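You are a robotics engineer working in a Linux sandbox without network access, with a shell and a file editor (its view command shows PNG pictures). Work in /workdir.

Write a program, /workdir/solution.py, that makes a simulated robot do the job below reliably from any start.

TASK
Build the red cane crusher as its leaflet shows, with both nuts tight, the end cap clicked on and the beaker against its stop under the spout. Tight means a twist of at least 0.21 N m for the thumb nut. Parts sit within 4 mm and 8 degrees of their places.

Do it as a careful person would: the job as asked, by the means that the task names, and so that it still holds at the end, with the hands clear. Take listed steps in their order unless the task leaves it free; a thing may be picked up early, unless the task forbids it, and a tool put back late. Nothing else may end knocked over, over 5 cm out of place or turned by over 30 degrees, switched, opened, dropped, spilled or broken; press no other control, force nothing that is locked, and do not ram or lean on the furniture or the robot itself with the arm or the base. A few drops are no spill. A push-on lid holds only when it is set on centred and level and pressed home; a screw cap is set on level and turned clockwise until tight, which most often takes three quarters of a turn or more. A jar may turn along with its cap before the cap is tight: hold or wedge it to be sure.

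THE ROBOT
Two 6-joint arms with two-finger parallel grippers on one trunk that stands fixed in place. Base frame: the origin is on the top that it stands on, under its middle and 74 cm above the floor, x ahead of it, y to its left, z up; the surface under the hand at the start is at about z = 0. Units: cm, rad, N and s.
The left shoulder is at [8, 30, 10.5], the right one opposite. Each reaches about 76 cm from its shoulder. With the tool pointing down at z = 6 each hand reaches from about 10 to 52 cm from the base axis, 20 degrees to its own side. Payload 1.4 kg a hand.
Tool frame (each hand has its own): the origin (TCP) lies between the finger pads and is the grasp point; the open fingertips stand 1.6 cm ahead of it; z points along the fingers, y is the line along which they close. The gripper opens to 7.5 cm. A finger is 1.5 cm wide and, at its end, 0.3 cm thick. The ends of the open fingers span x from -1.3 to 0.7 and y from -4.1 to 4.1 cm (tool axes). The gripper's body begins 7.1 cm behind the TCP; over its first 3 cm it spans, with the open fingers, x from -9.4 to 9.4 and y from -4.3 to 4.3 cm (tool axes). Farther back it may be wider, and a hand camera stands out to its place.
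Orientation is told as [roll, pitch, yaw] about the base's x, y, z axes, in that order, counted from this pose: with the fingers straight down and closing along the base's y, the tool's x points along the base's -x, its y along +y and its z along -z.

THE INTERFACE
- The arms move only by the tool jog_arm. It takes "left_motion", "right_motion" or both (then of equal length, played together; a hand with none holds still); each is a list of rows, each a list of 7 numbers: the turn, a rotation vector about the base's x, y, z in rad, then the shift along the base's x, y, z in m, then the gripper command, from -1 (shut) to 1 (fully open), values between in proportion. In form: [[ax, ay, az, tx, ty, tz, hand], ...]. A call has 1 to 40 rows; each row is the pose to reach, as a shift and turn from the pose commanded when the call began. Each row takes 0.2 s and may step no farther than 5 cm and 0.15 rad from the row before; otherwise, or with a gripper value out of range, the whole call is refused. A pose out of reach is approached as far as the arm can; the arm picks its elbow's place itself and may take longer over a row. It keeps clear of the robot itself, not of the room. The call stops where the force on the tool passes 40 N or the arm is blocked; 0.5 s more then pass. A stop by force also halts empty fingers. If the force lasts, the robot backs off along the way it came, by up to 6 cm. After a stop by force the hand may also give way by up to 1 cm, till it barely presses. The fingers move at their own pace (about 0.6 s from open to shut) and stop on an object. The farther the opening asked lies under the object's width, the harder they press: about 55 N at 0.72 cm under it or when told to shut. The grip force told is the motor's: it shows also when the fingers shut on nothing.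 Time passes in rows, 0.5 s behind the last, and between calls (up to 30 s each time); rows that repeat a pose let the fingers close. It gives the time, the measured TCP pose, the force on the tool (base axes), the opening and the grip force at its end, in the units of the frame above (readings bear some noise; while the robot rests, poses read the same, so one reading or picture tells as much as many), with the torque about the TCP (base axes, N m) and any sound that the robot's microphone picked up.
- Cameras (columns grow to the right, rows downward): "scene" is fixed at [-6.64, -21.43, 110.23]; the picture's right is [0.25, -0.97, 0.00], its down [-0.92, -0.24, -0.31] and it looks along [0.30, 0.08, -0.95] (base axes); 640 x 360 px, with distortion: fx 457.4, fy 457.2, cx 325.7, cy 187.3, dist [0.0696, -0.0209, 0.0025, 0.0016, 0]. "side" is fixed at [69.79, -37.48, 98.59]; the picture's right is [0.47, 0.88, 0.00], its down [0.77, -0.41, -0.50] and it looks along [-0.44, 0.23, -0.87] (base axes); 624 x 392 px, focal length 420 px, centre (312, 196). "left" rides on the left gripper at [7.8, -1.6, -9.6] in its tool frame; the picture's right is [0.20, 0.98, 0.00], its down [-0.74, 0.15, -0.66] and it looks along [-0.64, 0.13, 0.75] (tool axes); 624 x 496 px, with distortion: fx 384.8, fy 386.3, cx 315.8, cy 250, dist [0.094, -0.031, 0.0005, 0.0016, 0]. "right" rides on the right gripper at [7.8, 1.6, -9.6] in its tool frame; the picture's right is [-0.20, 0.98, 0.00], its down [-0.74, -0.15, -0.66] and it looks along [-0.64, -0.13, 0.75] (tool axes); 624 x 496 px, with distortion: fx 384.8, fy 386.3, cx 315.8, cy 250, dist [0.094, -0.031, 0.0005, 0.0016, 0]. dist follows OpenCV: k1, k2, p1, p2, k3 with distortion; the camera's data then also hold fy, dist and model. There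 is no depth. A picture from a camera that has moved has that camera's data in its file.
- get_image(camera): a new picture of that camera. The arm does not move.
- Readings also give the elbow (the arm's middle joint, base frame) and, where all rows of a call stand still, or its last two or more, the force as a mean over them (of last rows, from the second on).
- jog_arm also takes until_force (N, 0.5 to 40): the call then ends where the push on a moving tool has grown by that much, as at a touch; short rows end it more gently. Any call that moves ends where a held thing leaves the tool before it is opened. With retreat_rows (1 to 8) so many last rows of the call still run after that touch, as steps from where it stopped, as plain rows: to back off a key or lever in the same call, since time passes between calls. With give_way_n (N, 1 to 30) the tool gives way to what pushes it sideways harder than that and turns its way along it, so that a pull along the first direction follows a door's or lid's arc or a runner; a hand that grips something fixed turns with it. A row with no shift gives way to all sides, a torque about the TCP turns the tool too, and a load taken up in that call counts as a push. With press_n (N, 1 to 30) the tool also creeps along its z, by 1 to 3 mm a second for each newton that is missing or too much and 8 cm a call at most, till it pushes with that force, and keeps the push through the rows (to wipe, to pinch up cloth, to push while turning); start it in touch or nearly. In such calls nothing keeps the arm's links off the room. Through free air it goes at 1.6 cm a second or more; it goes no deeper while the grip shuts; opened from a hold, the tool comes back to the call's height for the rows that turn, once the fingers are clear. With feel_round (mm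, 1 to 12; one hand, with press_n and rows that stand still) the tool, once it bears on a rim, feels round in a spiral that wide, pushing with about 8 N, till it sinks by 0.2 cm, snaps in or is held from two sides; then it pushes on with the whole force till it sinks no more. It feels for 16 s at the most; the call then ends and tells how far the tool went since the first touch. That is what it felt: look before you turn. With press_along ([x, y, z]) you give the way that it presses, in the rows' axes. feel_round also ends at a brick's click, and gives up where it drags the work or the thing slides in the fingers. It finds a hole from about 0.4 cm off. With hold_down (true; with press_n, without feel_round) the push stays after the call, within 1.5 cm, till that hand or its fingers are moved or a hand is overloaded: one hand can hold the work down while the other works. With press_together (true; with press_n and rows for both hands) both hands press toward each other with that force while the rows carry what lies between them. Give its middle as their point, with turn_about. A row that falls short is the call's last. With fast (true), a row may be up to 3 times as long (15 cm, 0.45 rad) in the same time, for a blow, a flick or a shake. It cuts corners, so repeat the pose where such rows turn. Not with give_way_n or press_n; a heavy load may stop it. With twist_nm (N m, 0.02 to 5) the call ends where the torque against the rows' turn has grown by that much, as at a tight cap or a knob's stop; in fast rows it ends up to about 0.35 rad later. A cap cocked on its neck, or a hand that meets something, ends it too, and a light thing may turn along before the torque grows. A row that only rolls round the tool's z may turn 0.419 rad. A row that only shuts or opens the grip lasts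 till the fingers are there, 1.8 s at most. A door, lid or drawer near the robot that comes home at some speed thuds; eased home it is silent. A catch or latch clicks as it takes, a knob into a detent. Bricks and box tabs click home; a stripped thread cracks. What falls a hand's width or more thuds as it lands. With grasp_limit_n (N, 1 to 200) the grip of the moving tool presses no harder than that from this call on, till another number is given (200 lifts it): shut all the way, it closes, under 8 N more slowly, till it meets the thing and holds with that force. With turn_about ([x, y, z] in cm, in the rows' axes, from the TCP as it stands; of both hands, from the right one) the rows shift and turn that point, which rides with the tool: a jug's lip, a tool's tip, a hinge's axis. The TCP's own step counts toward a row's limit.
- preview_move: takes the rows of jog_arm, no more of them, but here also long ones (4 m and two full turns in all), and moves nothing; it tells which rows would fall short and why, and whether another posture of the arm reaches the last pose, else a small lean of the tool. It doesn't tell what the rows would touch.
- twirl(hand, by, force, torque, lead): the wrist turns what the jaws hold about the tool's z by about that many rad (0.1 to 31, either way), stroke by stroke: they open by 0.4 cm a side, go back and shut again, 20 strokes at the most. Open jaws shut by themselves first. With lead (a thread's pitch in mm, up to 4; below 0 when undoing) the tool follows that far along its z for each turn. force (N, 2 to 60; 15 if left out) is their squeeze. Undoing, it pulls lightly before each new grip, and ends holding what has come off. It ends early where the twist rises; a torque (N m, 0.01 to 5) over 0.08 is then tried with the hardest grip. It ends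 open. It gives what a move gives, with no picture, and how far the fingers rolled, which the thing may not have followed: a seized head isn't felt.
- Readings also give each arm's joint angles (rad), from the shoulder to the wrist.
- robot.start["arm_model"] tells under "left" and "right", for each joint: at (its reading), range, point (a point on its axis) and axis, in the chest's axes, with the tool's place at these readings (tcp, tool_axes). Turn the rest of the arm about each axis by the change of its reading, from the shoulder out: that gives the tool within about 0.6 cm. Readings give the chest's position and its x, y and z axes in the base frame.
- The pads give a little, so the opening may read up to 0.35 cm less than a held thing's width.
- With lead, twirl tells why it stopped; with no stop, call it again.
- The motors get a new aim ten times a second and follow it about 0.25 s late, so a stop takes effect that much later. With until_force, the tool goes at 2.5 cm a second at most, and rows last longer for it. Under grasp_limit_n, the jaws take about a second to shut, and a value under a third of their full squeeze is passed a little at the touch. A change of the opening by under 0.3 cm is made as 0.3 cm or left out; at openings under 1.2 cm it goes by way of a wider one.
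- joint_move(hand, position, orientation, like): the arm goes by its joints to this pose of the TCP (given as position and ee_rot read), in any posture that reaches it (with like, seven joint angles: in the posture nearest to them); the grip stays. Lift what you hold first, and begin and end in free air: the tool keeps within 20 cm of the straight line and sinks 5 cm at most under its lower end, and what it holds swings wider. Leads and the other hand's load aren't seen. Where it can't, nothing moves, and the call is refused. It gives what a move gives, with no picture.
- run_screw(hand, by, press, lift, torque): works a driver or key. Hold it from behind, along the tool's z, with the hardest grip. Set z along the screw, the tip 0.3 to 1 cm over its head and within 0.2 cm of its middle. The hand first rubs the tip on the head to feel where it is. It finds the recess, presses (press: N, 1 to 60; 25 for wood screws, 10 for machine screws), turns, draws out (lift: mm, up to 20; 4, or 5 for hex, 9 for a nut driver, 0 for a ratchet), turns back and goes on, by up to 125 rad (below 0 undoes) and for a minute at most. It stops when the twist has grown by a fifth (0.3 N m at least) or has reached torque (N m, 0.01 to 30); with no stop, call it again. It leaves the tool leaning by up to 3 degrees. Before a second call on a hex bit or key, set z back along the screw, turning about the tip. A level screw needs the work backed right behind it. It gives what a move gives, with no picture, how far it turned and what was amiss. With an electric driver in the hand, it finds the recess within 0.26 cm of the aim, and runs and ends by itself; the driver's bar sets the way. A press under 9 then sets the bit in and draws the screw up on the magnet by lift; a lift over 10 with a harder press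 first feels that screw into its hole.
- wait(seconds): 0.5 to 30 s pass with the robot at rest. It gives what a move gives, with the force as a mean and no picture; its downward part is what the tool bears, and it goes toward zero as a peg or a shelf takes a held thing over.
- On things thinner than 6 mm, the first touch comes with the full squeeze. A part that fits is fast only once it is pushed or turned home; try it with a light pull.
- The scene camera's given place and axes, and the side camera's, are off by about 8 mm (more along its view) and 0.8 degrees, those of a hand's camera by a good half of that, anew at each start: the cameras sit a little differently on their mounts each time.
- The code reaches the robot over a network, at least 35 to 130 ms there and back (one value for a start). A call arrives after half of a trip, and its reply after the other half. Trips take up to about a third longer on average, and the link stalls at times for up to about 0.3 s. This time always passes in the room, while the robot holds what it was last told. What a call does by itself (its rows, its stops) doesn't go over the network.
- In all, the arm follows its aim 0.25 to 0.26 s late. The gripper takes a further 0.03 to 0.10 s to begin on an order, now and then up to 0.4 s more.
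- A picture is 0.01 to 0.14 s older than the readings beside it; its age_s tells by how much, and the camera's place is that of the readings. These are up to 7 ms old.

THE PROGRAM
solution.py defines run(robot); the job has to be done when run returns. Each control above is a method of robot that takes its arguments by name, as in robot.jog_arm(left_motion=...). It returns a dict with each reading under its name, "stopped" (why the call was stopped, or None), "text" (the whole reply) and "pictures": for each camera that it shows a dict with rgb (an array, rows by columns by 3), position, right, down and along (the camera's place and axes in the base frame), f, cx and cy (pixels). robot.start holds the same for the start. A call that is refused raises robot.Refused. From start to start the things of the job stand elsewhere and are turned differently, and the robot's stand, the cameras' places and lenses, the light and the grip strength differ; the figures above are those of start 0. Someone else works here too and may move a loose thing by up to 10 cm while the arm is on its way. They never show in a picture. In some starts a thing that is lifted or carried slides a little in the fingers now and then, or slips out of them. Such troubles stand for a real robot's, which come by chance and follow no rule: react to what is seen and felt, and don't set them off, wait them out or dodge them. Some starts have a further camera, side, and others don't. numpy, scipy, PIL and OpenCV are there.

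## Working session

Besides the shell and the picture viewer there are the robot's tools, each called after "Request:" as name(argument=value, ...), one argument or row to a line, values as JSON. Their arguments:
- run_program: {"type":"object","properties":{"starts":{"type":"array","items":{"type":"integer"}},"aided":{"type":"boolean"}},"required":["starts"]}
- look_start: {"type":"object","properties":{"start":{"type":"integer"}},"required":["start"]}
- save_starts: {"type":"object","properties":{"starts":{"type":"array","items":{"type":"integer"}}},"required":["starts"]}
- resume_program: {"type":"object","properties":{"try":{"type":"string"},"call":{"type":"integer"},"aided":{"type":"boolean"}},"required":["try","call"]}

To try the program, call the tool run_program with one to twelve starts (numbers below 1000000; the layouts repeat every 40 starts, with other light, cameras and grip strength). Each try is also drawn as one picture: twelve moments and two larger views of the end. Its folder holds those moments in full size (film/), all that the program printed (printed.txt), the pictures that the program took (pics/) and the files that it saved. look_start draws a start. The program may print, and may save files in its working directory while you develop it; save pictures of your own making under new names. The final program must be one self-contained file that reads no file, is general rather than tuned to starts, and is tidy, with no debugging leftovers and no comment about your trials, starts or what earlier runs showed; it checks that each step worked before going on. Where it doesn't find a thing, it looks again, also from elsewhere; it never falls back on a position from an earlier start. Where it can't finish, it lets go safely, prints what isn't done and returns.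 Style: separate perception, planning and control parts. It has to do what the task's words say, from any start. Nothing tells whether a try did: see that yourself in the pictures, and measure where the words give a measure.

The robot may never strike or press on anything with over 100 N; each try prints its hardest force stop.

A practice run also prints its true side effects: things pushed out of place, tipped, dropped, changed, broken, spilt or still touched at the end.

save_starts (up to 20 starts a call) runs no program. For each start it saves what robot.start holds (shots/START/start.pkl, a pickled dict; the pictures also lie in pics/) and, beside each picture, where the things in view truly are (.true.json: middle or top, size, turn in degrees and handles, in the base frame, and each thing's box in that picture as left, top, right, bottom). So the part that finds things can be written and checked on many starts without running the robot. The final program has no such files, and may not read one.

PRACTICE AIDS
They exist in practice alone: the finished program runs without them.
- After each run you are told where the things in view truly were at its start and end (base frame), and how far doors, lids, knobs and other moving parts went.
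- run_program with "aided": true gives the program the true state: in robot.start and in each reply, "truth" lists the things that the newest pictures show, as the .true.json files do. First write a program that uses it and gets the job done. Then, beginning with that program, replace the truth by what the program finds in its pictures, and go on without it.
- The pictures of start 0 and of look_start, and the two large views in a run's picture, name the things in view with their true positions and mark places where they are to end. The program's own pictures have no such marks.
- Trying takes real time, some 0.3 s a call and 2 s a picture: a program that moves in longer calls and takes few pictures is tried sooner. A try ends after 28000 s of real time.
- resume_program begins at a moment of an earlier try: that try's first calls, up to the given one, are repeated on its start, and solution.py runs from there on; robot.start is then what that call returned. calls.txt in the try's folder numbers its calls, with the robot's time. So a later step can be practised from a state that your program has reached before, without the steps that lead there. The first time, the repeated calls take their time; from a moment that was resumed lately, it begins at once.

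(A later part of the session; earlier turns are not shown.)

```bash
cd /workdir; cp -r src bak/src_ctx18a; grep -n "SOCKETS =" src/*.py; grep -n "def _base_shape" -A24 src/c_shape.py; grep -n "def find_nearby" -A26 src/g_track.py; python3 tmp/q45.py; cat dev/sub.py; cat tmp/e5.py
```

```text
src/c_shape.py:134:SOCKETS = ((-3.1, 1.55), (3.1, 1.55), (0.0, 4.85))
142:def _base_shape():
143-    fine = [block((-11.5, 11.5), (-9, 9), (0, BASE_TOP)), block((-7, 7), (0.45, 5.95), (BASE_TOP, 7)),
144-            block((-10.5, 10.5), (-1.3, 7.7), (7, TRAY_FLOOR)), block((-1.3, 1.3), (-4, -1.3), (7.7, 7.95)),
145-            block((-10.5, 10.5), (7.4, 7.7), (TRAY_FLOOR, 8.7))]
146-    for side in (-1, 1):
147-        fine += [block((10.2 * side, 10.5 * side), (-1.3, 7.4), (TRAY_FLOOR, 8.7)),
148-                 block((1.0 * side, 10.2 * side), (-1.3, -1.0), (TRAY_FLOOR, 8.7)),
149-                 block((1.1 * side, 1.3 * side), (-4, -1.3), (7.95, 8.2))]
150-    fine += [tube(0.4, TRAY_FLOOR, STUD_TOP, at=at) for at in STUDS]
151-    fine += [tube(1.41, TRAY_FLOOR, SOCKET_TOP, 0.92, at) for at in SOCKETS]
152-    stop = [block((2.63, 2.93), (-1.18, 1.18), (BASE_TOP, 2.35)).moved(pose(STOP_MIDDLE) @ spin(k * np.pi / 4))
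153-            for k in range(5)]
154-    return Shape(fine, fine + stop, pitch=0.3)
155-
156-
157-def _roll_shape(top):
158-    return Shape([tube(0.59, 0, 1.5), tube(2.14, 1.5, 7.4), tube(0.59, 7.4, top)], pitch=0.2)
159-
160-
161-def _gear_shape():
162-    tooth = np.array([[1.82, -0.29, 0], [2.2, -0.23, 0], [2.55, -0.09, 0]])
163-    outline = np.concatenate([carry(spin(k * np.pi / 6), np.r_[tooth, tooth[::-1] * [1, -1, 1]]) for k in range(12)])
164-    sides = list(zip(outline, np.roll(outline, -1, 0)))
165-    teeth = [block((1.7, 2.45), (-0.15, 0.15), (0, 1), smooth=True).moved(spin(k * np.pi / 6)) for k in range(12)]
166-    return Shape([tube(1.2, 1, 2, 0.63), tube(1.82, 0, 1, 0.63, smooth=True)] + teeth,
5:def find_nearby(part, picture, screens, span, lying):
6-    """How well a picture shows a part, lying or in the air, within a span of its place, and its frame there."""
7-    shape, at, picture.frame.cov = part.kind.shape, part.frame.world(), None
8-    flat = lying and abs(at[2, 2]) > 0.997
9-    cov = doubt(np.array([1, 1, 5] if flat else [4, 4, 5]) * DEG, (0.4, 0.4, 0.15 if lying else 0.4))
10-    plane = np.eye(3) if lying else picture.frame.at[:3, :3]
11-
12-    def settled(start, within):
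13-        steps = np.arange(-within, within + 0.01, 0.06)
14-        start = seek(shape, start, [picture], lattice(steps, steps, [0]) @ plane.T, screens)[1]
15-        return refine(shape, start, [picture], screens, cov, (3, 3, 3, 2.5, 2, 1.6))[1:]
16-
17-    best = settled(at, span)
18-    if best[0] < 0.6 and part.kind is GEAR:
19-        best = max([best] + [settled(at @ spin(turn * DEG), span) for turn in (-10, 10)], key=lambda found: found[0])
20-    if best[0] < (0.45 if lying else 0.7) and shape.size > 4:
21-        for shift in lattice(*[(-0.55, 0, 0.55)] * 3) * span * [1, 1, 0.4 if lying else 1]:
22-            fit, frame = settled(shifted(at, shift), 0.18)
23-            best = (fit, frame) if fit > best[0] + 0.05 else best
24-    return best
25-
26-
27-def call_roll(scene, picture):
28-    """Notes for each big loose part in plain view whether a picture shows it in its place."""
29-    shifts = lattice(*[np.arange(-0.6, 0.61, 0.1)] * 2, [0])
30-    for part in scene.parts:
31-        shape, screens = part.kind.shape, scene.screens([part])
[3.8 0.  0. ] left 85 e 2.4 z [ 0.82  0.42 -0.38] y [-0.46  0.89  0.  ] tau [-2.39  0.34  0.4 ] room 0.19
[3.8 0.  0. ] left 85 e 0.4 z [ 0.37  0.08 -0.92] y [-0.21  0.98  0.  ] tau [-4.75  0.37  0.18] room 0.77
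[3.8 0.  0. ] left 85 e 0.4 z [ 0.38 -0.02 -0.92] y [ 0.05  1.   -0.  ] tau [-4.76  0.31 -0.04] room 0.76
[3.8 0.  0. ] right 4 e 2.7 z [ 0.82  0.42 -0.38] y [-0.46  0.89  0.  ] tau [-0.48  2.21 -0.4 ] room 0.23
[3.8 0.  0. ] right 4 e 3.0 z [ 0.77  0.39 -0.5 ] y [-0.46  0.89  0.  ] tau [-0.65  2.45 -0.4 ] room 0.29
[3.8 0.  0. ] right 4 e 2.9 z [-0.44  0.86 -0.26] y [-0.89 -0.46  0.  ] tau [-1.27  3.03 -0.78] room 0.57
[ 2.7 -2.7  0. ] left 86 e 0.6 z [-0.14 -0.22 -0.97] y [-0.84  0.54  0.  ] tau [-2.45 -2.76  0.86] room 0.41
[ 2.7 -2.7  0. ] left 86 e 0.5 z [-0.07 -0.11 -0.99] y [-0.84  0.54  0.  ] tau [-2.79 -2.65  0.86] room 0.50
[ 2.7 -2.7  0. ] left 86 e 0.4 z [ 0.26 -0.28 -0.92] y [ 0.74  0.67 -0.  ] tau [-3.43 -2.31 -0.04] room 0.76
[ 2.7 -2.7  0. ] right 7 e 3.0 z [-0.44  0.86 -0.26] y [-0.89 -0.46  0.  ] tau [ 0.51  1.58 -0.27] room 0.42
[ 2.7 -2.7  0. ] right 7 e 2.7 z [-0.42  0.82 -0.38] y [-0.89 -0.46  0.  ] tau [ 0.69  1.92 -0.27] room 0.48
[ 2.7 -2.7  0. ] right 7 e 2.9 z [-0.39  0.77 -0.5 ] y [-0.89 -0.46  0.  ] tau [ 0.88  2.22 -0.27] room 0.16
def sub(f,a,b,n=1):
    f=f if '/' in f else [x for x in __import__('glob').glob('/workdir/src/%s*.py'%f)][0]
    s=open(f).read();assert a in s,(f,a);open(f,'w').write(s.replace(a,b) if n==0 else s.replace(a,b,n))
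def between(f,a,b,new):
    """replace from the start of a up to (not including) b; b None = to the end"""
    f=f if '/' in f else [x for x in __import__('glob').glob('/workdir/src/%s*.py'%f)][0]
    s=open(f).read();i=s.index(a);j=len(s) if b is None else s.index(b,i+1);open(f,'w').write(s[:i]+new+s[j:])
def run(robot): full(robot)
```

```bash
cd /workdir; cat > tmp/ed1.py <<'EOF'
exec(open('/workdir/dev/sub.py').read())
sub('k_','''    def take(self, leg, alone=True):
        """Shuts a hand''','''    def close_on(self, leg, alone=True):
        """Shuts a hand''')
sub('k_','''            self.pinch(hand, part, leg.grip)
        self.take_over(hand, part, leg.grip)
''','''            self.pinch(hand, part, leg.grip)

    def take(self, leg, alone=True):
        self.close_on(leg, alone)
        self.take_over(leg.hand, leg.part, leg.grip)
''')
sub('h_plan','''    def guiding_leg(self, poses):
        """The leg in whose hold the part is best led through poses, with as long a lever as may be."""
        each = [self.efforts(at, [0 * Z]) for at in poses]
        taking = {(hand, grip): sum(efforts[hand, grip] for efforts in each) + 60 / (1 + abs(grip.point[0]))
                  for hand, grip in self.spaces}
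''','''    def guiding_leg(self, poses, force=0 * Z):
        """The leg in whose hold the part is best led through poses: with as long a lever as may be, and so that the
        force which this takes hardly strains the wrist."""
        each = [self.efforts(at, [0 * Z]) for at in poses]
        taking = {(hand, grip): sum(efforts[hand, grip] for efforts in each) + 60 / (1 + abs(grip.point[0]))
                  + 0.4 * norm(np.cross((self.start @ holds_for(self.kind, grip)[0])[..., :3, 2], force))
                  for hand, grip in self.spaces}
''')
sub('l_','''        self.survey()
        for seat in SEATS:
            self.persist(seat)
            self.done += 1
''','''        self.survey()
        self.place_base()
        for seat in SEATS:
            self.persist(seat)
            self.done += 1

    def place_base(self):
        """Shifts the base a little if the beaker's place on it is out of both hands' reach."""
        goal = place_for_base(self.arms, self.scene)
        for _ in range(3):
            if norm((goal - self.scene.base.frame.at)[:3, 3]) > 0.7:
                with contextlib.suppress(*SETBACKS):
                    self.slide_base(goal)
                self.recover(SEATS[0])

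    def slide_base(self, goal):
        """Pushes the base along the table, by one of its sockets, no harder than it takes."""
        drive, base, start = self.drive, self.scene.base, self.scene.base.frame.at
        length, way = norm((goal - start)[:3, 3]), unit((goal - start)[:3, 3])
        leg = Handling(self.arms, self.scene, base).guiding_leg([start, goal], 20 * way)
        log("SLIDE", leg.hand, length * way, (start @ leg.hold)[:3, 2])
        self.close_on(leg)
        hand, grasp, force, gone = leg.hand, drive.tool(leg.hand), 6, 0.0
        try:
            while gone < length - 0.2 and force < 36:
                drive.push[hand], before = force * way, gone
                stopped = drive.play(hand, [self.arms[hand].joints_for(shifted(grasp, (gone + 0.2) * way))] * 2)
                gone = (drive.tool(hand) - grasp)[:3, 3] @ way
                force += 99 if stopped else gone < before + 0.15
                log("slide", force, step_between(grasp, drive.tool(hand)) * [57, 57, 57, 1, 1, 1], drive.readings[hand + "_ft_force"])
        finally:
            base.frame = Frame(shifted(base.frame.at, gone * way), None)
            drive.relax(hand)
            drive.fingers(hand, drive.opening(hand) + 1.2)
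        self.withdraw(hand)
        find_base_again(self.scene, self.view(base, (38, 52), 5))
''')
sub('/workdir/dev/devrun.py',"devlog('missing',[k.name for k in W.scene.missing()])","devlog('missing',[k.name for k in W.scene.missing()]);save_state(W,robot,'b')\n        if not W.done: W.place_base()")
EOF
python3 tmp/ed1.py; python3 dev/final.py; echo "def run(robot): full(robot,last=1)" > tmp/e6.py; ./mk.sh tmp/e6.py; grep -n "def norm" -A4 src/a_geom.py; cat keep.sh
```

```text
3421 lines
48:def norm(v, keep=False):
49-    length = np.sqrt(np.einsum("...i,...i", v, v))
50-    return length[..., None] if keep else length
51-
52-
#!/bin/bash
for d in /workdir/runs/$1_start*; do [ -d $d/pics ] && mkdir -p $d/keep && cp -l $d/pics/*.png $d/keep/; done; true
```

Request:
run_program(
  starts=[52,92],
  aided=true,
)

```text
start 52: the program ran to its end; ended at 491 s after 233 calls; force stops 0; side effects: none; picture: runs/040_start52/film.png
truly, at the start (base frame, cm): crusher base middle [22.5, 28.5, 9.3], turned -93.0 degrees; juice beaker middle [20.4, 45.7, 3.6], turned 35.0 degrees; brass bush middle [12.4, 64.2, 2.1], turned -65.0 degrees; brass bush middle [14.1, 47.1, 2.1], turned 6.0 degrees; brass bush middle [14.3, 54.4, 2.1], turned 130.0 degrees; brass bush middle [32.8, 69.9, 2.1], turned 25.0 degrees; brass bush middle [21.7, 76.5, 0.9], turned 70.0 degrees; brass bush middle [18.3, 62.1, 2.1], turned -123.0 degrees; long roll middle [42.4, 41.5, 2.1], turned 13.0 degrees; short roll middle [23.8, 61.5, 6.9], turned -11.0 degrees; short roll middle [28.4, 47.4, 6.9], turned -27.0 degrees; spacer sleeve middle [27.5, -11.0, 5.4], turned -96.0 degrees; spacer sleeve middle [26.9, -16.7, 5.4], turned -96.0 degrees; top plate middle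 [35.5, -6.6, 2.6], turned -96.0 degrees; gear middle [37.9, 8.0, 1.9], turned -94.0 degrees; gear middle [21.7, -4.1, 2.2], turned -96.0 degrees
truly, at the end (base frame, cm): crusher base middle [25.5, 28.0, 9.3], turned -97.0 degrees; juice beaker middle [20.4, 45.7, 3.6], turned 35.0 degrees; brass bush middle [12.4, 64.2, 2.1], turned -65.0 degrees; brass bush middle [30.3, 27.5, 9.1], turned -91.0 degrees; brass bush middle [14.3, 54.4, 2.1], turned 130.0 degrees; brass bush middle [32.8, 69.9, 2.1], turned 25.0 degrees; brass bush middle [21.7, 76.5, 0.9], turned 70.0 degrees; brass bush middle [18.3, 62.1, 2.1], turned -123.0 degrees; long roll middle [42.4, 41.5, 2.1], turned 13.0 degrees; short roll middle [23.8, 61.5, 6.9], turned -11.0 degrees; short roll middle [28.4, 47.4, 6.9], turned -27.0 degrees; spacer sleeve middle [27.5, -11.0, 5.4], turned -96.0 degrees; spacer sleeve middle [26.9, -16.7, 5.4], turned -96.0 degrees; top plate middle [35.5, -6.6, 2.6], turned -96.0 degrees; gear middle [37.9, 8.0, 1.9], turned -94.0 degrees; gear middle [21.7, -4.1, 2.2], turned -96.0 degrees
1 done NOT ALIGNED | 0 troubles, 86 pics, real 501 cpu 110 sim 491

start 92: the program ran to its end; ended at 595 s after 266 calls; force stops 0; side effects: none; picture: runs/040_start92/film.png
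truly, at the start (base frame, cm): crusher base middle [22.5, 28.5, 9.3], turned -93.0 degrees; juice beaker middle [20.4, 45.7, 3.6], turned 35.0 degrees; brass bush middle [12.4, 64.2, 2.1], turned -65.0 degrees; brass bush middle [14.1, 47.1, 2.1], turned 6.0 degrees; brass bush middle [14.3, 54.4, 2.1], turned 130.0 degrees; brass bush middle [32.8, 69.9, 2.1], turned 25.0 degrees; brass bush middle [21.7, 76.5, 0.9], turned 70.0 degrees; brass bush middle [18.3, 62.1, 2.1], turned -123.0 degrees; long roll middle [42.4, 41.5, 2.1], turned 13.0 degrees; short roll middle [23.8, 61.5, 6.9], turned -11.0 degrees; short roll middle [28.4, 47.4, 6.9], turned -27.0 degrees; spacer sleeve middle [27.5, -11.0, 5.4], turned -96.0 degrees; spacer sleeve middle [26.9, -16.7, 5.4], turned -96.0 degrees; top plate middle [35.5, -6.6, 2.6], turned -96.0 degrees; gear middle [37.9, 8.0, 1.9], turned -94.0 degrees; gear middle [21.7, -4.1, 2.2], turned -96.0 degrees
truly, at the end (base frame, cm): crusher base middle [25.3, 26.5, 9.3], turned -96.0 degrees; juice beaker middle [20.4, 45.7, 3.6], turned 35.0 degrees; brass bush middle [12.4, 64.2, 2.1], turned -65.0 degrees; brass bush middle [30.1, 25.9, 9.1], turned -37.0 degrees; brass bush middle [14.3, 54.4, 2.1], turned 130.0 degrees; brass bush middle [32.8, 69.9, 2.1], turned 25.0 degrees; brass bush middle [21.7, 76.5, 0.9], turned 70.0 degrees; brass bush middle [18.3, 62.1, 2.1], turned -123.0 degrees; long roll middle [42.4, 41.5, 2.1], turned 13.0 degrees; short roll middle [23.8, 61.5, 6.9], turned -11.0 degrees; short roll middle [28.4, 47.4, 6.9], turned -27.0 degrees; spacer sleeve middle [27.5, -11.0, 5.4], turned -96.0 degrees; spacer sleeve middle [26.9, -16.7, 5.4], turned -96.0 degrees; top plate middle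 [35.5, -6.6, 2.6], turned -96.0 degrees; gear middle [37.9, 8.0, 1.9], turned -94.0 degrees; gear middle [21.7, -4.1, 2.2], turned -96.0 degrees
1 done NOT ALIGNED | 0 troubles, 95 pics, real 597 cpu 123 sim 596
```

```bash
cd /workdir; for s in 52 92; do grep -E "SLIDE|slide |BEAKER|BASE|closed base|sighted base|at grasp" runs/040_start$s/log.txt | head -50 | cut -c1-130; echo; done
```

```text
BEAKER EFFORT inf
SLIDE left [ 3.51 -1.45  0.  ] [ 0.32 -0.21 -0.92]
sighted base [ 0.19 -0.12 -0.04] 0.45
sighted base [-0.06  0.06  0.  ] 0.46
at grasp [0.02 0.02 0.02]
closed base -0.08 50.5
slide 6 [ 0.08 -0.05  0.1   0.19 -0.05  0.04] [-10.4, 3.2, -0.1]
slide 7 [ 0.15  0.24  0.17  0.2  -0.05  0.04] [-9.3, 3.7, 1.0]
slide 8 [ 0.18  0.29  0.29  0.24 -0.05  0.05] [-10.7, 3.4, 1.7]
slide 9 [ 0.43  0.31  0.61  0.28 -0.07  0.03] [-11.5, 5.6, 0.9]
slide 10 [ 0.5   0.33  0.69  0.31 -0.08  0.04] [-10.9, 5.8, 2.2]
slide 11 [ 0.38  0.27  1.    0.35 -0.08  0.03] [-11.0, 5.5, 4.8]
slide 12 [ 0.49  0.34  1.08  0.38 -0.1   0.04] [-12.2, 4.1, 5.0]
slide 13 [ 0.41  0.33  1.17  0.44 -0.1   0.07] [-19.7, 2.9, 1.1]
slide 14 [ 0.35  0.43  1.13  0.48 -0.11  0.08] [-20.4, 4.5, 1.3]
slide 15 [ 0.35  0.43  1.25  0.48 -0.12  0.09] [-19.1, 4.8, 3.7]
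slide 16 [ 0.39  0.68  1.26  0.54 -0.12  0.12] [-23.3, 6.6, 1.6]
slide 17 [ 0.53  0.44  1.48  0.54 -0.15  0.11] [-17.4, 8.2, 4.9]
slide 116 [ 0.95  1.58  2.02  0.09 -0.02 -0.02] [-1.0, -1.0, -2.2]
BASE [np.float64(0.6577396673627735), np.float64(0.5725823417473368)] [ 0.   -0.    0.1  -0.35  0.13  0.  ]
SLIDE left [ 3.56 -1.31  0.03] [ 0.3   0.24 -0.92]
sighted base [0.22 0.19 0.01] 0.48
sighted base [-0.05 -0.08  0.11] 0.5
at grasp [-0.06  0.06  0.02]
closed base 0.01 54.0
slide 6 [ 0.21  0.17 -0.34  0.2  -0.18  0.04] [-13.1, 4.8, 2.1]
slide 7 [ 0.3   0.54 -0.21  0.21 -0.2   0.03] [-13.3, 6.1, 3.0]
slide 8 [ 0.53  0.44 -0.39  0.23 -0.22  0.03] [-11.1, 6.4, 3.4]
slide 9 [ 0.49  0.56 -0.37  0.26 -0.25  0.03] [-11.1, 3.0, 2.8]
slide 10 [ 0.45  0.53 -0.28  0.28 -0.27  0.03] [-11.9, 1.9, 2.5]
slide 11 [ 0.37  0.46 -0.32  0.32 -0.3   0.04] [-15.0, 7.0, 1.0]
slide 12 [ 0.36  0.46 -0.21  0.34 -0.32  0.03] [-13.2, 5.3, 4.7]
slide 13 [ 0.51  0.29 -0.43  0.41 -0.33  0.05] [-13.5, 6.7, 2.7]
slide 13 [ 0.17 -0.44 -0.63  0.98 -0.46  0.07] [-14.8, 5.8, -4.7]
slide 13 [ 0.5  -0.09 -0.71  1.3  -0.51  0.03] [-19.3, 9.8, -0.3]
slide 13 [ 0.68 -0.65 -0.33  1.78 -0.63  0.05] [-16.6, 7.7, -2.2]
slide 13 [ 0.91 -0.6  -0.12  2.15 -0.7   0.02] [-19.0, 9.2, -0.6]
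slide 13 [ 0.59 -1.5   0.21  3.   -0.93  0.01] [-12.5, 7.5, -9.5]
slide 13 [ 0.99 -1.01  0.2   3.51 -1.07 -0.02] [-17.8, 8.2, -3.9]
BASE [np.float64(0.339920550622814), np.float64(0.3276190296617245)] [ 0.    0.   -0.77 -0.63  0.17 -0.01]
BASE [np.float64(0.41897181028447805)] [ 0.   -0.   -0.72 -0.34  0.39 -0.  ]
at grasp [ 0.13 -0.01 -0.08]
slide 0.2 0.47 [-0.01  0.06 -0.  ] [1.5, 0.4, 7.4]

BEAKER EFFORT inf
SLIDE left [ 2.69 -2.69  0.  ] [ 0.26 -0.28 -0.92]
sighted base [0.01 0.04 0.14] 0.65
sighted base [-0.04 -0.04 -0.03] 0.62
at grasp [-0.03 -0.04  0.04]
closed base 0.0 53.7
slide 6 [ 0.15  0.   -0.18  0.14 -0.14  0.04] [-3.1, 4.0, 2.7]
slide 7 [ 0.25  0.23 -0.11  0.16 -0.15  0.05] [-9.5, 6.1, -0.6]
slide 8 [ 0.61  0.42 -0.11  0.18 -0.18  0.05] [-5.7, 8.0, 3.3]
slide 9 [ 0.5   0.46 -0.04  0.21 -0.14  0.02] [-11.3, 7.0, 3.6]
slide 10 [ 0.52  0.34 -0.06  0.23 -0.16  0.03] [-8.1, 8.0, 7.2]
slide 11 [ 0.53  0.34 -0.12  0.25 -0.19  0.04] [-10.9, 11.1, 2.7]
slide 12 [ 0.52  0.34 -0.12  0.26 -0.25  0.05] [-9.3, 12.7, 5.3]
slide 13 [ 0.44  0.27 -0.12  0.3  -0.24  0.07] [-14.5, 9.5, -0.6]
slide 14 [ 0.51  0.19 -0.13  0.31 -0.28  0.07] [-10.9, 13.8, 4.2]
slide 15 [ 0.65  0.19  0.02  0.36 -0.29  0.07] [-15.6, 14.4, 1.4]
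slide 16 [ 0.59  0.27 -0.02  0.38 -0.29  0.08] [-11.0, 13.1, 2.4]
slide 17 [ 0.56  0.39 -0.06  0.43 -0.32  0.06] [-19.4, 14.3, 0.5]
slide 17 [-0.88 -1.21 -0.45  1.23 -0.92  0.05] [-11.6, 6.4, -18.1]
slide 17 [-2.6  -3.1  -0.8   2.72 -2.17  0.08] [-8.4, 6.9, -17.1]
slide 116 [-10.36 -17.49  -4.96   9.47  -6.35   3.23] [2.4, -0.7, 0.4]
BASE [np.float64(0.10596239656507415), np.float64(0.613529458687102)] [ 0.04  0.07 -2.52 -5.02  6.02 -0.12]
SLIDE left [-0.13 -0.83  0.01] [ 0.22  0.31 -0.92]
sighted base [ 0.01 -0.04  0.05] 0.54
sighted base [-0.    0.11  0.04] 0.53
at grasp [ 0.02  0.02 -0.09]
closed base -0.1 50.2
slide 6 [-0.61  0.14 -0.13 -0.07 -0.35  0.  ] [1.1, 6.5, 3.5]
slide 7 [ 0.2  -0.03  0.69 -0.1  -0.42  0.  ] [-1.3, 11.0, 0.7]
slide 8 [ 0.3   0.02  0.91 -0.11 -0.46  0.  ] [-1.8, 11.3, -0.4]
slide 9 [ 0.47 -0.11  1.14 -0.12 -0.48  0.01] [3.2, 7.2, 2.5]
slide 10 [ 0.4  -0.19  1.21 -0.11 -0.53 -0.01] [2.2, 13.1, -0.2]
slide 11 [ 0.34 -0.28  1.17 -0.12 -0.57  0.  ] [2.7, 14.5, -0.4]
slide 12 [ 0.44 -0.22  1.27 -0.11 -0.58  0.01] [2.1, 16.2, 0.7]
slide 13 [ 0.54 -0.17  1.43 -0.11 -0.59  0.01] [1.2, 14.6, 0.4]
slide 14 [ 0.39 -0.19  1.5  -0.11 -0.63 -0.  ] [0.2, 16.5, -0.4]
BASE [np.float64(0.6657569182356785), np.float64(0.6662052813943985)] [-0.25  0.02 -0.04  0.18  0.59 -0.1 ]
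SLIDE left [-0.21 -0.88  0.01] [ 0.05 -0.12 -0.99]
sighted base [-0.03 -0.18 -0.02] 0.61
sighted base [-0.04  0.01  0.05] 0.52
at grasp [-0.04  0.02 -0.08]
closed base -0.1 50.1
slide 6 [-0.11  0.13 -0.25 -0.03 -0.18  0.01] [2.9, 9.0, 0.8]
slide 7 [ 0.18  0.19 -0.63 -0.02 -0.22  0.02] [2.5, 10.3, 0.5]
slide 8 [ 0.43  0.17 -0.78 -0.03 -0.26  0.02] [2.4, 12.9, 0.9]
slide 9 [ 0.44 -0.   -0.88 -0.05 -0.29  0.02] [6.3, 12.0, 2.7]
slide 10 [ 0.48 -0.23 -1.02 -0.06 -0.31  0.03] [6.0, 13.3, 1.5]
slide 11 [ 0.57 -0.14 -1.25 -0.07 -0.36  0.01] [2.2, 17.5, -0.1]
slide 12 [ 0.49 -0.11 -1.15 -0.08 -0.36  0.01] [5.7, 15.2, 1.2]
slide 13 [ 0.59 -0.19 -1.42 -0.06 -0.44  0.03] [4.0, 18.2, -2.5]
```

```bash
cd /workdir; cat > tmp/q46.py <<'EOF'
exec(open('dev/lib.py').read())
d=pickle.load(open('runs/040_start52/scene.pkl','rb'));S=unpack_scene(d);M=models()
for h in HANDS: M[h].values=d['values'][h]
at=S.base.frame.at;H=Handling(M,S,S.base)
for sh in ((3.8,0,0),(3.5,-1.45,0),(2.7,-2.7,0)):
    sh=np.array(sh);E=H.efforts(at,(0*Z,sh))
    for (h,g),e in E.items():
        T=(at@holds_for(BASE,g)[0])[np.isfinite(e)];e=e[np.isfinite(e)];q=M[h].joints_for(T)
        c=T[:,:3,2]@unit(sh)
        for k in np.argsort(c+.05*e)[:3]: print(sh,h,len(e),'e %.1f'%e[k],'z',T[k,:3,2],'z.way %.2f'%c[k],'y',T[k,:3,1],'room %.2f'%M[h].room(q[k]))
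print(JOINT_LOW,JOINT_HIGH)
EOF
python3 tmp/q46.py
```

```text
[3.8 0.  0. ] left 85 e 1.6 z [-0.23 -0.12 -0.97] z.way -0.23 y [-0.45  0.89  0.  ] room 0.10
[3.8 0.  0. ] left 85 e 1.2 z [-0.21 -0.32 -0.92] z.way -0.21 y [-0.84  0.55  0.  ] room 0.10
[3.8 0.  0. ] left 85 e 1.0 z [-0.19 -0.17 -0.97] z.way -0.19 y [-0.67  0.74  0.  ] room 0.13
[3.8 0.  0. ] right 4 e 3.0 z [-0.44  0.86 -0.26] z.way -0.44 y [-0.89 -0.45  0.  ] room 0.26
[3.8 0.  0. ] right 4 e 3.0 z [-0.42  0.82 -0.38] z.way -0.42 y [-0.89 -0.45  0.  ] room 0.34
[3.8 0.  0. ] right 4 e 3.1 z [ 0.77  0.39 -0.5 ] z.way 0.77 y [-0.45  0.89  0.  ] room 0.36
[ 3.5  -1.45  0.  ] left 87 e 1.8 z [-0.17  0.34 -0.92] z.way -0.29 y [ 0.89  0.45 -0.  ] room 0.09
[ 3.5  -1.45  0.  ] left 87 e 1.1 z [-0.17  0.19 -0.97] z.way -0.23 y [0.74 0.67 0.  ] room 0.12
[ 3.5  -1.45  0.  ] left 87 e 1.8 z [-0.22  0.14 -0.97] z.way -0.25 y [0.55 0.84 0.  ] room 0.09
[ 3.5  -1.45  0.  ] right 6 e 3.0 z [-0.44  0.86 -0.26] z.way -0.73 y [-0.89 -0.45  0.  ] room 0.26
[ 3.5  -1.45  0.  ] right 6 e 2.7 z [-0.42  0.82 -0.38] z.way -0.70 y [-0.89 -0.45  0.  ] room 0.34
[ 3.5  -1.45  0.  ] right 6 e 3.8 z [ 0.04  0.71 -0.71] z.way -0.24 y [-1.    0.05  0.  ] room 0.11
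[ 2.7 -2.7  0. ] left 86 e 2.1 z [-0.17  0.34 -0.92] z.way -0.36 y [ 0.89  0.45 -0.  ] room 0.09
[ 2.7 -2.7  0. ] left 86 e 0.8 z [-0.12  0.23 -0.97] z.way -0.25 y [ 0.89  0.45 -0.  ] room 0.16
[ 2.7 -2.7  0. ] left 86 e 1.1 z [-0.17  0.19 -0.97] z.way -0.26 y [0.74 0.67 0.  ] room 0.12
[ 2.7 -2.7  0. ] right 7 e 3.0 z [-0.44  0.86 -0.26] z.way -0.92 y [-0.89 -0.45  0.  ] room 0.26
[ 2.7 -2.7  0. ] right 7 e 2.7 z [-0.42  0.82 -0.38] z.way -0.88 y [-0.89 -0.45  0.  ] room 0.34
[ 2.7 -2.7  0. ] right 7 e 2.9 z [-0.39  0.77 -0.5 ] z.way -0.82 y [-0.89 -0.45  0.  ] room 0.16
[-2.2  -1.3   0.5  -1.52  0.3  -2.04] [2.   2.   3.   1.52 2.84 2.04]
```

```bash
cd /workdir; grep -n "  !" runs/040_start52/log.txt runs/040_start92/log.txt | cut -c1-400
```

```text
runs/040_start52/log.txt:51:  ! 141 jog_arm [('stopped', 'stopped in row 2 (left hand): the arm was blocked; the commanded pose is now the measured one')]
runs/040_start92/log.txt:54:  ! 154 jog_arm [('stopped', 'stopped in row 2 (left hand): the held thing left the tool; the commanded pose is now the measured one')]
```

```bash
cd /workdir; cat > tmp/ed1.py <<'EOF'
exec(open('/workdir/dev/sub.py').read())
between('h_plan','    def guiding_leg','        if np.isinf(self._merged(taking)).all():\n            raise Trouble(f"no hand can move','''    def guiding_leg(self, poses, way=0 * Z):
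        """The leg in whose hold the part is best led through poses: with as long a lever as may be, and so that the
        hand draws it along a way rather than shoves it."""
        each = [self.efforts(at, [0 * Z]) for at in poses]
        taking = {(hand, grip): sum(efforts[hand, grip] for efforts in each) + 60 / (1 + abs(grip.point[0]))
                  + 6 * (self.start @ holds_for(self.kind, grip)[0])[..., :3, 2] @ way for hand, grip in self.spaces}
''')
between('l_','    def slide_base','    def persist','''    def slide_base(self, goal):
        """Draws the base along the table by one of its sockets, as if by a soft spring that is stretched by and by."""
        drive, base, start = self.drive, self.scene.base, self.scene.base.frame.at
        length, way = norm((goal - start)[:2, 3]), unit((goal - start)[:3, 3] * [1, 1, 0])
        leg = Handling(self.arms, self.scene, base).guiding_leg([start, goal], way)
        log("SLIDE", leg.hand, length * way, (start @ leg.hold)[:3, 2])
        self.close_on(leg)
        hand, grasp, gone = leg.hand, drive.tool(leg.hand), 0.0
        try:
            for stretch in np.arange(2, 16, 0.3):
                drive.push[hand] = min(1.7 * (stretch - gone), 17) * way + 4 * Z
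                stopped = drive.play(hand, [self.arms[hand].joints_for(shifted(grasp, (gone + 0.1) * way))] * 2)
                gone = (drive.tool(hand) - grasp)[:3, 3] @ way
                log("slide", drive.push[hand] @ way, step_between(grasp, drive.tool(hand)) * [57, 57, 57, 1, 1, 1], drive.readings[hand + "_ft_force"])
                if stopped or gone > length + 0.1:
                    break
        finally:
            base.frame = Frame(shifted(base.frame.at, gone * way), None)
            drive.relax(hand)
            drive.fingers(hand, min(drive.opening(hand) + 1.2, FULL_OPENING))
        self.withdraw(hand)
        find_base_again(self.scene, self.view(base, (38, 52), 5))

''')
sub('l_','[:3, 3]) > 0.7:','[:3, 3]) > 1.0:')
EOF
python3 tmp/ed1.py; python3 dev/final.py; ls runs/040_start52/ck* runs/040_start92/ck*; cat > tmp/e6.py <<'EOF'
def run(robot): full(robot,last=0)
EOF
./mk.sh tmp/e6.py
```

```text
3421 lines
runs/040_start52/ck_121_b.pkl
runs/040_start52/ck_208_s00.pkl
runs/040_start52/ck_230_end.pkl
runs/040_start92/ck_132_b.pkl
runs/040_start92/ck_241_s00.pkl
runs/040_start92/ck_263_end.pkl
```

Request:
run_program(
  starts=[52,92,12],
  aided=true,
)

```text
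start 52: the program ran to its end; ended at 432 s after 182 calls; force stops 0; side effects: none; picture: runs/041_start52/film.png
truly, at the start (base frame, cm): crusher base middle [22.5, 28.5, 9.3], turned -93.0 degrees; juice beaker middle [20.4, 45.7, 3.6], turned 35.0 degrees; brass bush middle [12.4, 64.2, 2.1], turned -65.0 degrees; brass bush middle [14.1, 47.1, 2.1], turned 6.0 degrees; brass bush middle [14.3, 54.4, 2.1], turned 130.0 degrees; brass bush middle [32.8, 69.9, 2.1], turned 25.0 degrees; brass bush middle [21.7, 76.5, 0.9], turned 70.0 degrees; brass bush middle [18.3, 62.1, 2.1], turned -123.0 degrees; long roll middle [42.4, 41.5, 2.1], turned 13.0 degrees; short roll middle [23.8, 61.5, 6.9], turned -11.0 degrees; short roll middle [28.4, 47.4, 6.9], turned -27.0 degrees; spacer sleeve middle [27.5, -11.0, 5.4], turned -96.0 degrees; spacer sleeve middle [26.9, -16.7, 5.4], turned -96.0 degrees; top plate middle [35.5, -6.6, 2.6], turned -96.0 degrees; gear middle [37.9, 8.0, 1.9], turned -94.0 degrees; gear middle [21.7, -4.1, 2.2], turned -96.0 degrees
truly, at the end (base frame, cm): crusher base middle [25.6, 26.5, 9.3], turned -85.0 degrees; juice beaker middle [20.4, 45.7, 3.6], turned 35.0 degrees; brass bush middle [12.4, 64.2, 2.1], turned -65.0 degrees; brass bush middle [14.1, 47.1, 2.1], turned 6.0 degrees; brass bush middle [14.3, 54.4, 2.1], turned 130.0 degrees; brass bush middle [32.8, 69.9, 2.1], turned 25.0 degrees; brass bush middle [21.7, 76.5, 0.9], turned 70.0 degrees; brass bush middle [18.3, 62.1, 2.1], turned -123.0 degrees; long roll middle [42.4, 41.5, 2.1], turned 13.0 degrees; short roll middle [23.8, 61.5, 6.9], turned -11.0 degrees; short roll middle [28.4, 47.4, 6.9], turned -27.0 degrees; spacer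 sleeve middle [27.5, -11.0, 5.4], turned -96.0 degrees; spacer sleeve middle [26.9, -16.7, 5.4], turned -96.0 degrees; top plate middle [35.5, -6.6, 2.6], turned -96.0 degrees; gear middle [37.9, 8.0, 1.9], turned -94.0 degrees; gear middle [21.7, -4.1, 2.2], turned -96.0 degrees
0 done NOT ALIGNED | 0 troubles, 67 pics, real 479 cpu 110 sim 432

start 92: the program ran to its end; ended at 483 s after 239 calls; force stops 0; side effects: none; picture: runs/041_start92/film.png
truly, at the start (base frame, cm): crusher base middle [22.5, 28.5, 9.3], turned -93.0 degrees; juice beaker middle [20.4, 45.7, 3.6], turned 35.0 degrees; brass bush middle [12.4, 64.2, 2.1], turned -65.0 degrees; brass bush middle [14.1, 47.1, 2.1], turned 6.0 degrees; brass bush middle [14.3, 54.4, 2.1], turned 130.0 degrees; brass bush middle [32.8, 69.9, 2.1], turned 25.0 degrees; brass bush middle [21.7, 76.5, 0.9], turned 70.0 degrees; brass bush middle [18.3, 62.1, 2.1], turned -123.0 degrees; long roll middle [42.4, 41.5, 2.1], turned 13.0 degrees; short roll middle [23.8, 61.5, 6.9], turned -11.0 degrees; short roll middle [28.4, 47.4, 6.9], turned -27.0 degrees; spacer sleeve middle [27.5, -11.0, 5.4], turned -96.0 degrees; spacer sleeve middle [26.9, -16.7, 5.4], turned -96.0 degrees; top plate middle [35.5, -6.6, 2.6], turned -96.0 degrees; gear middle [37.9, 8.0, 1.9], turned -94.0 degrees; gear middle [21.7, -4.1, 2.2], turned -96.0 degrees
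truly, at the end (base frame, cm): crusher base middle [26.3, 29.1, 9.3], turned -104.0 degrees; juice beaker middle [20.4, 45.7, 3.6], turned 35.0 degrees; brass bush middle [12.4, 64.2, 2.1], turned -65.0 degrees; brass bush middle [14.1, 47.1, 2.1], turned 6.0 degrees; brass bush middle [14.3, 54.4, 2.1], turned 130.0 degrees; brass bush middle [32.8, 69.9, 2.1], turned 25.0 degrees; brass bush middle [21.7, 76.5, 0.9], turned 70.0 degrees; brass bush middle [18.3, 62.1, 2.1], turned -123.0 degrees; long roll middle [42.4, 41.5, 2.1], turned 13.0 degrees; short roll middle [23.8, 61.5, 6.9], turned -11.0 degrees; short roll middle [28.4, 47.4, 6.9], turned -27.0 degrees; spacer sleeve middle [27.5, -11.0, 5.4], turned -96.0 degrees; spacer sleeve middle [26.9, -16.7, 5.4], turned -96.0 degrees; top plate middle [35.5, -6.6, 2.6], turned -96.0 degrees; gear middle [37.9, 8.0, 1.9], turned -94.0 degrees; gear middle [21.7, -4.1, 2.2], turned -96.0 degrees
0 done NOT ALIGNED | 0 troubles, 78 pics, real 546 cpu 116 sim 483

start 12: the program ran to its end; ended at 402 s after 180 calls; force stops 0; side effects: none; picture: runs/041_start12/film.png
truly, at the start (base frame, cm): crusher base middle [22.5, 28.5, 9.3], turned -93.0 degrees; juice beaker middle [20.4, 45.7, 3.6], turned 35.0 degrees; brass bush middle [12.4, 64.2, 2.1], turned -65.0 degrees; brass bush middle [14.1, 47.1, 2.1], turned 6.0 degrees; brass bush middle [14.3, 54.4, 2.1], turned 130.0 degrees; brass bush middle [32.8, 69.9, 2.1], turned 25.0 degrees; brass bush middle [21.7, 76.5, 0.9], turned 70.0 degrees; brass bush middle [18.3, 62.1, 2.1], turned -123.0 degrees; long roll middle [42.4, 41.5, 2.1], turned 13.0 degrees; short roll middle [23.8, 61.5, 6.9], turned -11.0 degrees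; short roll middle [28.4, 47.4, 6.9], turned -27.0 degrees; spacer sleeve middle [27.5, -11.0, 5.4], turned -96.0 degrees; spacer sleeve middle [26.9, -16.7, 5.4], turned -96.0 degrees; top plate middle [35.5, -6.6, 2.6], turned -96.0 degrees; gear middle [37.9, 8.0, 1.9], turned -94.0 degrees; gear middle [21.7, -4.1, 2.2], turned -96.0 degrees
truly, at the end (base frame, cm): crusher base middle [24.9, 26.1, 9.3], turned -88.0 degrees; juice beaker middle [20.4, 45.7, 3.6], turned 35.0 degrees; brass bush middle [12.4, 64.2, 2.1], turned -65.0 degrees; brass bush middle [14.1, 47.1, 2.1], turned 6.0 degrees; brass bush middle [14.3, 54.4, 2.1], turned 130.0 degrees; brass bush middle [32.8, 69.9, 2.1], turned 25.0 degrees; brass bush middle [21.7, 76.5, 0.9], turned 70.0 degrees; brass bush middle [18.3, 62.1, 2.1], turned -123.0 degrees; long roll middle [42.4, 41.5, 2.1], turned 13.0 degrees; short roll middle [23.8, 61.5, 6.9], turned -11.0 degrees; short roll middle [28.4, 47.4, 6.9], turned -27.0 degrees; spacer sleeve middle [27.5, -11.0, 5.4], turned -96.0 degrees; spacer sleeve middle [26.9, -16.7, 5.4], turned -96.0 degrees; top plate middle [35.5, -6.6, 2.6], turned -96.0 degrees; gear middle [37.9, 8.0, 1.9], turned -94.0 degrees; gear middle [21.7, -4.1, 2.2], turned -96.0 degrees
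0 done NOT ALIGNED | 0 troubles, 65 pics, real 450 cpu 105 sim 402
```

```bash
cd /workdir; for s in 52 92 12; do grep -E "SLIDE|slide |BEAKER|BASE|  !" runs/041_start$s/log.txt | awk 'NR<4 || NR%3==0 || /SLIDE|BASE|!/' | cut -c1-150; echo; done
```

```text
BEAKER EFFORT inf
SLIDE left [ 3.51 -1.45  0.  ] [-0.12  0.23 -0.97]
slide 3.4 [-0.01 -0.24 -0.12  0.21 -0.11 -0.05] [-8.4, 2.6, -2.8]
slide 4.45 [ 0.2   0.51 -0.16  0.27 -0.12 -0.02] [-9.8, 1.8, -3.2]
slide 5.86 [ 0.2   0.51 -0.16  0.33 -0.17 -0.02] [-7.8, 2.9, -2.3]
slide 7.31 [-0.    0.42 -0.17  0.38 -0.19 -0.04] [-13.5, 2.9, -3.6]
slide 8.6 [-0.14  0.3  -0.08  0.53 -0.35 -0.04] [-16.3, 4.1, -3.0]
slide 9.5 [-0.25 -0.11 -0.12  0.88 -0.53 -0.04] [-16.8, 3.8, -1.1]
slide 10.29 [-0.51  0.19 -0.31  1.34 -0.77 -0.02] [-12.3, 3.3, -0.3]
slide 10.82 [-0.76  0.08 -0.32  1.92 -1.   -0.03] [-17.8, 5.2, -1.1]
slide 11.01 [-0.63  0.04  0.29  2.61 -1.34  0.01] [-18.6, 4.2, -1.8]
slide 11.76 [-0.55 -0.14  0.63  3.1  -1.56 -0.  ] [-10.0, 1.5, -0.1]
slide 12.31 [-0.63 -0.23  0.78  3.64 -1.79  0.02] [-19.3, 5.1, -0.9]
BASE [np.float64(0.25979485903611993), np.float64(0.5826385624999277)] [ 0.06 -0.27  8.13 -0.46 -0.59 -0.12]

BEAKER EFFORT inf
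SLIDE left [3.8 0.  0. ] [-0.14 -0.22 -0.97]
slide 3.4 [ 0.06 -0.1   0.13  0.23  0.03 -0.01] [-9.0, 0.2, -1.4]
slide 4.45 [ 0.    0.32  0.15  0.29  0.02 -0.  ] [-10.9, 2.8, -2.5]
slide 5.91 [0.2  0.32 0.12 0.32 0.03 0.01] [-6.7, 2.0, 0.6]
slide 7.41 [ 0.2   0.32  0.12  0.36  0.07 -0.02] [-7.7, 1.3, 0.0]
slide 8.75 [ 0.39  0.2   0.13  0.49  0.07 -0.01] [-10.8, 1.6, -0.4]
slide 9.94 [ 0.51 -0.01  0.23  0.75  0.13  0.01] [-12.1, 2.6, 0.1]
slide 10.99 [ 0.62  0.06  0.2   1.06  0.18 -0.02] [-11.4, 3.1, 0.2]
slide 11.38 [ 0.72 -0.46  0.54  1.86  0.29 -0.01] [-17.1, 1.5, -0.6]
slide 11.64 [ 1.15 -0.41  0.48  2.6   0.31 -0.  ] [-18.0, 4.3, -0.2]
slide 12.01 [ 1.08 -0.35 -0.44  3.14  0.35  0.02] [-18.5, 5.1, -0.1]
slide 13.03 [ 0.87 -0.28 -0.94  3.42  0.38  0.02] [-18.0, 3.5, -0.1]
slide 14.1 [ 0.88 -0.67 -1.13  3.8   0.4   0.01] [-20.7, 3.1, 0.2]
BASE [np.float64(0.3502165621228397), np.float64(0.6219788209742884)] [ 0.06 -0.12 -9.07 -0.32  1.1  -0.19]
SLIDE left [ 0.3  -0.97  0.  ] [-0.02  0.38 -0.92]
slide 3.49 [ 0.13  0.23  0.79  0.07 -0.3   0.03] [-5.5, 7.2, -10.5]
slide 4.88 [ 0.24 -0.08  0.89  0.1  -0.33  0.03] [-2.0, 6.1, -1.1]
slide 6.35 [ 0.24 -0.02  0.96  0.12 -0.37  0.02] [-2.7, 7.9, -0.9]
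slide 7.79 [ 0.13 -0.23  0.99  0.1  -0.42  0.02] [1.1, 9.5, -0.1]
slide 9.21 [ 0.34 -0.22  1.11  0.17 -0.47  0.02] [-7.4, 13.8, -4.0]
slide 10.66 [ 0.34 -0.22  1.28  0.17 -0.53  0.01] [-2.3, 14.2, 0.8]
slide 11.95 [-0.12 -0.48  1.56  0.27 -0.83  0.04] [-8.4, 14.3, 0.3]
BASE [np.float64(0.6269701616136878), np.float64(0.628055788684448)] [-0.07  0.25 -1.89 -0.06  0.8  -0.13]

BEAKER EFFORT inf
SLIDE left [ 2.69 -2.69  0.  ] [-0.12  0.23 -0.97]
slide 3.4 [-0.05 -0.14 -0.21  0.14 -0.1   0.  ] [-5.4, 2.9, -3.5]
slide 4.5 [ 0.21  0.51 -0.28  0.2  -0.15 -0.03] [-9.2, 4.0, -4.5]
slide 5.87 [ 0.24  0.71 -0.4   0.24 -0.28 -0.05] [-12.9, 8.4, -7.0]
slide 7.33 [ 0.16  0.61 -0.42  0.26 -0.32 -0.07] [-10.8, 8.3, -5.2]
slide 8.7 [-0.    0.43 -0.34  0.31 -0.43 -0.07] [-9.1, 8.2, -4.1]
slide 9.83 [-0.54 -0.29 -0.09  0.69 -0.8  -0.  ] [-14.3, 10.1, -5.0]
slide 10.15 [-0.26  0.08 -0.76  1.11 -1.2  -0.01] [-15.7, 11.2, -4.1]
slide 10.8 [ 0.17  0.65 -0.93  1.41 -1.51  0.04] [-9.0, 8.6, -0.3]
slide 11.39 [-0.28  0.16 -1.14  1.93 -1.98  0.06] [-14.8, 12.8, -3.4]
slide 12.0 [-0.09  0.31 -1.23  2.15 -2.2   0.07] [-16.0, 12.3, -7.9]
slide 13.05 [ 0.01  0.49 -1.14  2.41 -2.48  0.06] [-16.2, 11.8, -7.0]
slide 13.62 [-0.03  0.19 -1.05  2.82 -2.89  0.06] [-16.0, 13.6, -5.9]
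BASE [np.float64(0.48249787936266075), np.float64(0.6267897227813568)] [-0.05 -0.62  4.48 -0.34  0.29 -0.05]
```

```bash
cd /workdir; cat > tmp/q47.py <<'EOF'
exec(open('dev/lib.py').read())
d=pickle.load(open('runs/041_start52/scene.pkl','rb'));scene=S=unpack_scene(d);arms=M=models()
for h in HANDS: M[h].values=d['values'][h]
at=S.base.frame.at;print(at[:3,3],yaw_of(at)/DEG)
def effort(at):
    base = Part(BASE, Frame(at, None))
    parts = [Part(seat.kind, Frame(seat.at(0), None, base.frame), seat) for seat in SEATS]
    sc=replace(scene, base=base, parts=parts)
    handling = Handling(arms, sc, parts[-1])
    return min(each.min() for each in handling.efforts(handling.start, way_in(sc, SEATS[-1])).values())
for sh,t in (((3.1,-2,0),8),((3.8,.6,0),-11),((2.4,-2.4,0),5),((3,-.5,0),-4),((2.8,-2,0),-3)): print(sh,t,effort(shifted(at@spin(t*DEG),np.array(sh))))
for t in (-12,-6,0,6,12): print(t,[round(float(effort(shifted(at@spin(t*DEG),3.6*heading(a*DEG)))),1) for a in (-90,-67,-45,-22,0,22,45,67,90)])
EOF
python3 tmp/q47.py
```

```text
[23.04 28.58 -0.  ] -93.07936826888233
(3.1, -2, 0) 8 0.6719366845021776
(3.8, 0.6, 0) -11 0.6094354778882286
(2.4, -2.4, 0) 5 0.744564016130899
(3, -0.5, 0) -4 3.276096336682
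(2.8, -2, 0) -3 3.223873570801292
-12 [inf, inf, 3.1, 0.8, 0.8, 0.6, 0.7, 0.9, 1.2]
-6 [inf, 9.8, 3.3, 3.2, 2.9, 1.0, 1.0, 3.1, inf]
0 [inf, 1.1, 1.0, 1.0, 1.0, 3.2, 3.3, 3.4, inf]
6 [5.3, 0.8, 0.7, 0.7, 0.7, 3.1, inf, inf, inf]
12 [0.9, 0.7, 0.6, 0.6, 0.6, 1.0, 3.4, inf, inf]
```

```bash
cd /workdir; cat > tmp/ed1.py <<'EOF'
exec(open('/workdir/dev/sub.py').read())
sub('h_plan','''def place_for_base(arms, scene):
    """The base's pose; but if no hand could set the beaker under the spout there, one nearby in which a hand can."""''','''def place_for_base(arms, scene, home):
    """The base's pose; but if no hand could set the beaker under the spout there, one near `home` in which one can."""''')
sub('h_plan','''    shifts = [shift for shift in 3.8 * heading(np.arange(16) * np.pi / 8) if gap(shift) > min(gap(0 * Z) - 0.1, 0.5)]
''','''    round_home = (home - at[:3, 3]) * [1, 1, 0] + 3.7 * heading(np.arange(16) * np.pi / 8)
    shifts = [shift for shift in round_home if gap(shift) > min(gap(0 * Z) - 0.1, 0.5)]
''')
between('l_','        goal = place_for_base','    def slide_base','''        home = self.scene.base.frame.at[:3, 3].copy()
        for _ in range(3):
            goal = place_for_base(self.arms, self.scene, home)
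            if norm((goal - self.scene.base.frame.at)[:3, 3]) < 0.5:
                return
            with contextlib.suppress(*SETBACKS):
                self.slide_base(goal)
            self.recover(SEATS[0])

''')
EOF
python3 tmp/ed1.py; python3 dev/final.py; grep -n "^def find_in_seat" -B1 -A52 src/g_track.py; grep -h "^start" runs/0[0-2]*_start*/log.txt | head -2
```

```text
3424 lines
118-
119:def find_in_seat(scene, part, pictures, least=0.42):
120-    """The pose, in the base's frame, in which pictures show a part in or before its seat; None if they do not."""
121-    shape, base, screens = part.kind.shape, scene.base.frame, scene.screens([part])
122-    turned = [other for other, (fit, weight) in find_crusher(scene, pictures).items()
123-              if fit < {CRANK: 0.7, GEAR: 0.6}.get(other.kind, -np.inf) and weight > 30]
124-    for other in turned:
125-        find_turn(scene, other, pictures)
126-    if turned:
127-        find_crusher(scene, pictures)
128-    for picture in pictures:
129-        picture.frame.cov = doubt(0.05 * DEG, 0.02)
130-    shifts = np.outer(np.arange(-0.3, 1.8, 0.05), base.at[:3, :3] @ part.seat.out)
131-
132-    def settled(start):
133-        start = seek(shape, start, pictures, shifts, screens)[1]
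134-        return refine(shape, start, pictures, screens, doubt(3 * DEG, 0.2), (3, 3, 2.5, 2))
135-
136-    found = [settled(part.frame.world())]
137-    if found[0][1] < 0.6 and part.kind is PLATE:
138-        found += [settled(base.at @ pose(part.seat.place, rot_about(Y, tilt * DEG))) for tilt in np.linspace(-9, 9, 13)]
139-    weight, fit, frame = max(found, key=lambda each: each[1])
140-    at = inverse(base.at) @ frame.at
141-    log("VERIFY", part.kind.name, fit, weight, at[:3, 3] - part.seat.place, at[:2, 2] / DEG, yaw_of(at) / DEG)
142-    doubtful = part.kind is BUSH and (fit < 0.62 or weight < 60)
143-    if doubtful and all(brass_on(scene, part, picture) < 0.1 for picture in pictures):
144-        return None
145-    return at if fit > least and weight > 20 else None
146-
147-
148-def sits_well(seat, at):
149-    """Whether a part in a pose, told in the base's frame, sits in a seat."""
150-    along, across = seat.offset(at)
151-    return along < 0.33 and across < 0.33 and at[2, 2] > np.cos(6.5 * DEG)
152-
153-
154-def find_base_again(scene, pictures):
155-    """Finds the base, if it was moved, in pictures from high up."""
156-    starts, level = [scene.base.frame.at], doubt([1e-4, 1e-4, 0.1], [2, 2, 0.01])
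157-    with contextlib.suppress(Trouble):
158-        starts.append(find_base(pictures))
159-    found = [refine(BASE.shape, start, pictures, (), level, (20, 20, 10, 5, 3, 3, 3, 2.5, 2))
160-             for start in starts]
161-    _, fit, frame = max(found, key=lambda each: each[1])
162-    log("BASE", [each[1] for each in found], step_between(scene.base.frame.at, frame.at) * [57, 57, 57, 1, 1, 1])
163-    if fit > 0.35:
164-        scene.base.frame.at = frame.at
165-
166-
start 19 /workdir/runs/013_start19
start 3 /workdir/runs/013_start3
```

```bash
cd /workdir; cat > tmp/e7.py <<'EOF'
def run(robot):
    import resource
    s=int(os.getcwd().split('start')[-1])
    persist=Builder.persist
    if s in (44, 58):
        def tested(W,seat,patience=15):
            k=SEATS.index(seat)
            def probe(tag):
                n=len(W.scene.parts)
                try: W.look_in(seat)
                except SETBACKS as e: devlog('probe trouble',e)
                devlog('PROBE',tag,k,seat.kind.name,bool(W.scene.fitted(seat)),len(W.scene.parts)-n)
                if W.scene.fitted(seat): W.scene.parts.remove(W.scene.fitted(seat))
            probe('neg')
            persist(W,seat,patience)
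            if seat.kind is not NUT and s==44:
                part=W.scene.fitted(seat); W.scene.parts.remove(part)
                probe('pos')
                W.scene.parts.append(part)
        Builder.persist=tested
    if s==62:
        confirm=Builder.confirm; once=set()
        def faulty(W,part):
            k=SEATS.index(part.seat)
            if k in (1,3,8,9,12,15,17,18,19) and k not in once:
                once.add(k);W.forget(part);raise Missed('injected')
            confirm(W,part)
        Builder.confirm=faulty
    full(robot);print('MB',resource.getrusage(resource.RUSAGE_SELF).ru_maxrss//1024)
EOF
./mk.sh tmp/e7.py; cp -r src bak/src_ctx18b; free -m; df -h /workdir | tail -1
```

```text
               total        used        free      shared  buff/cache   available
Mem:            3984         410        3017          13         825        3573
Swap:              0           0           0
/dev/vda        252G   13G   69G  16% /
```

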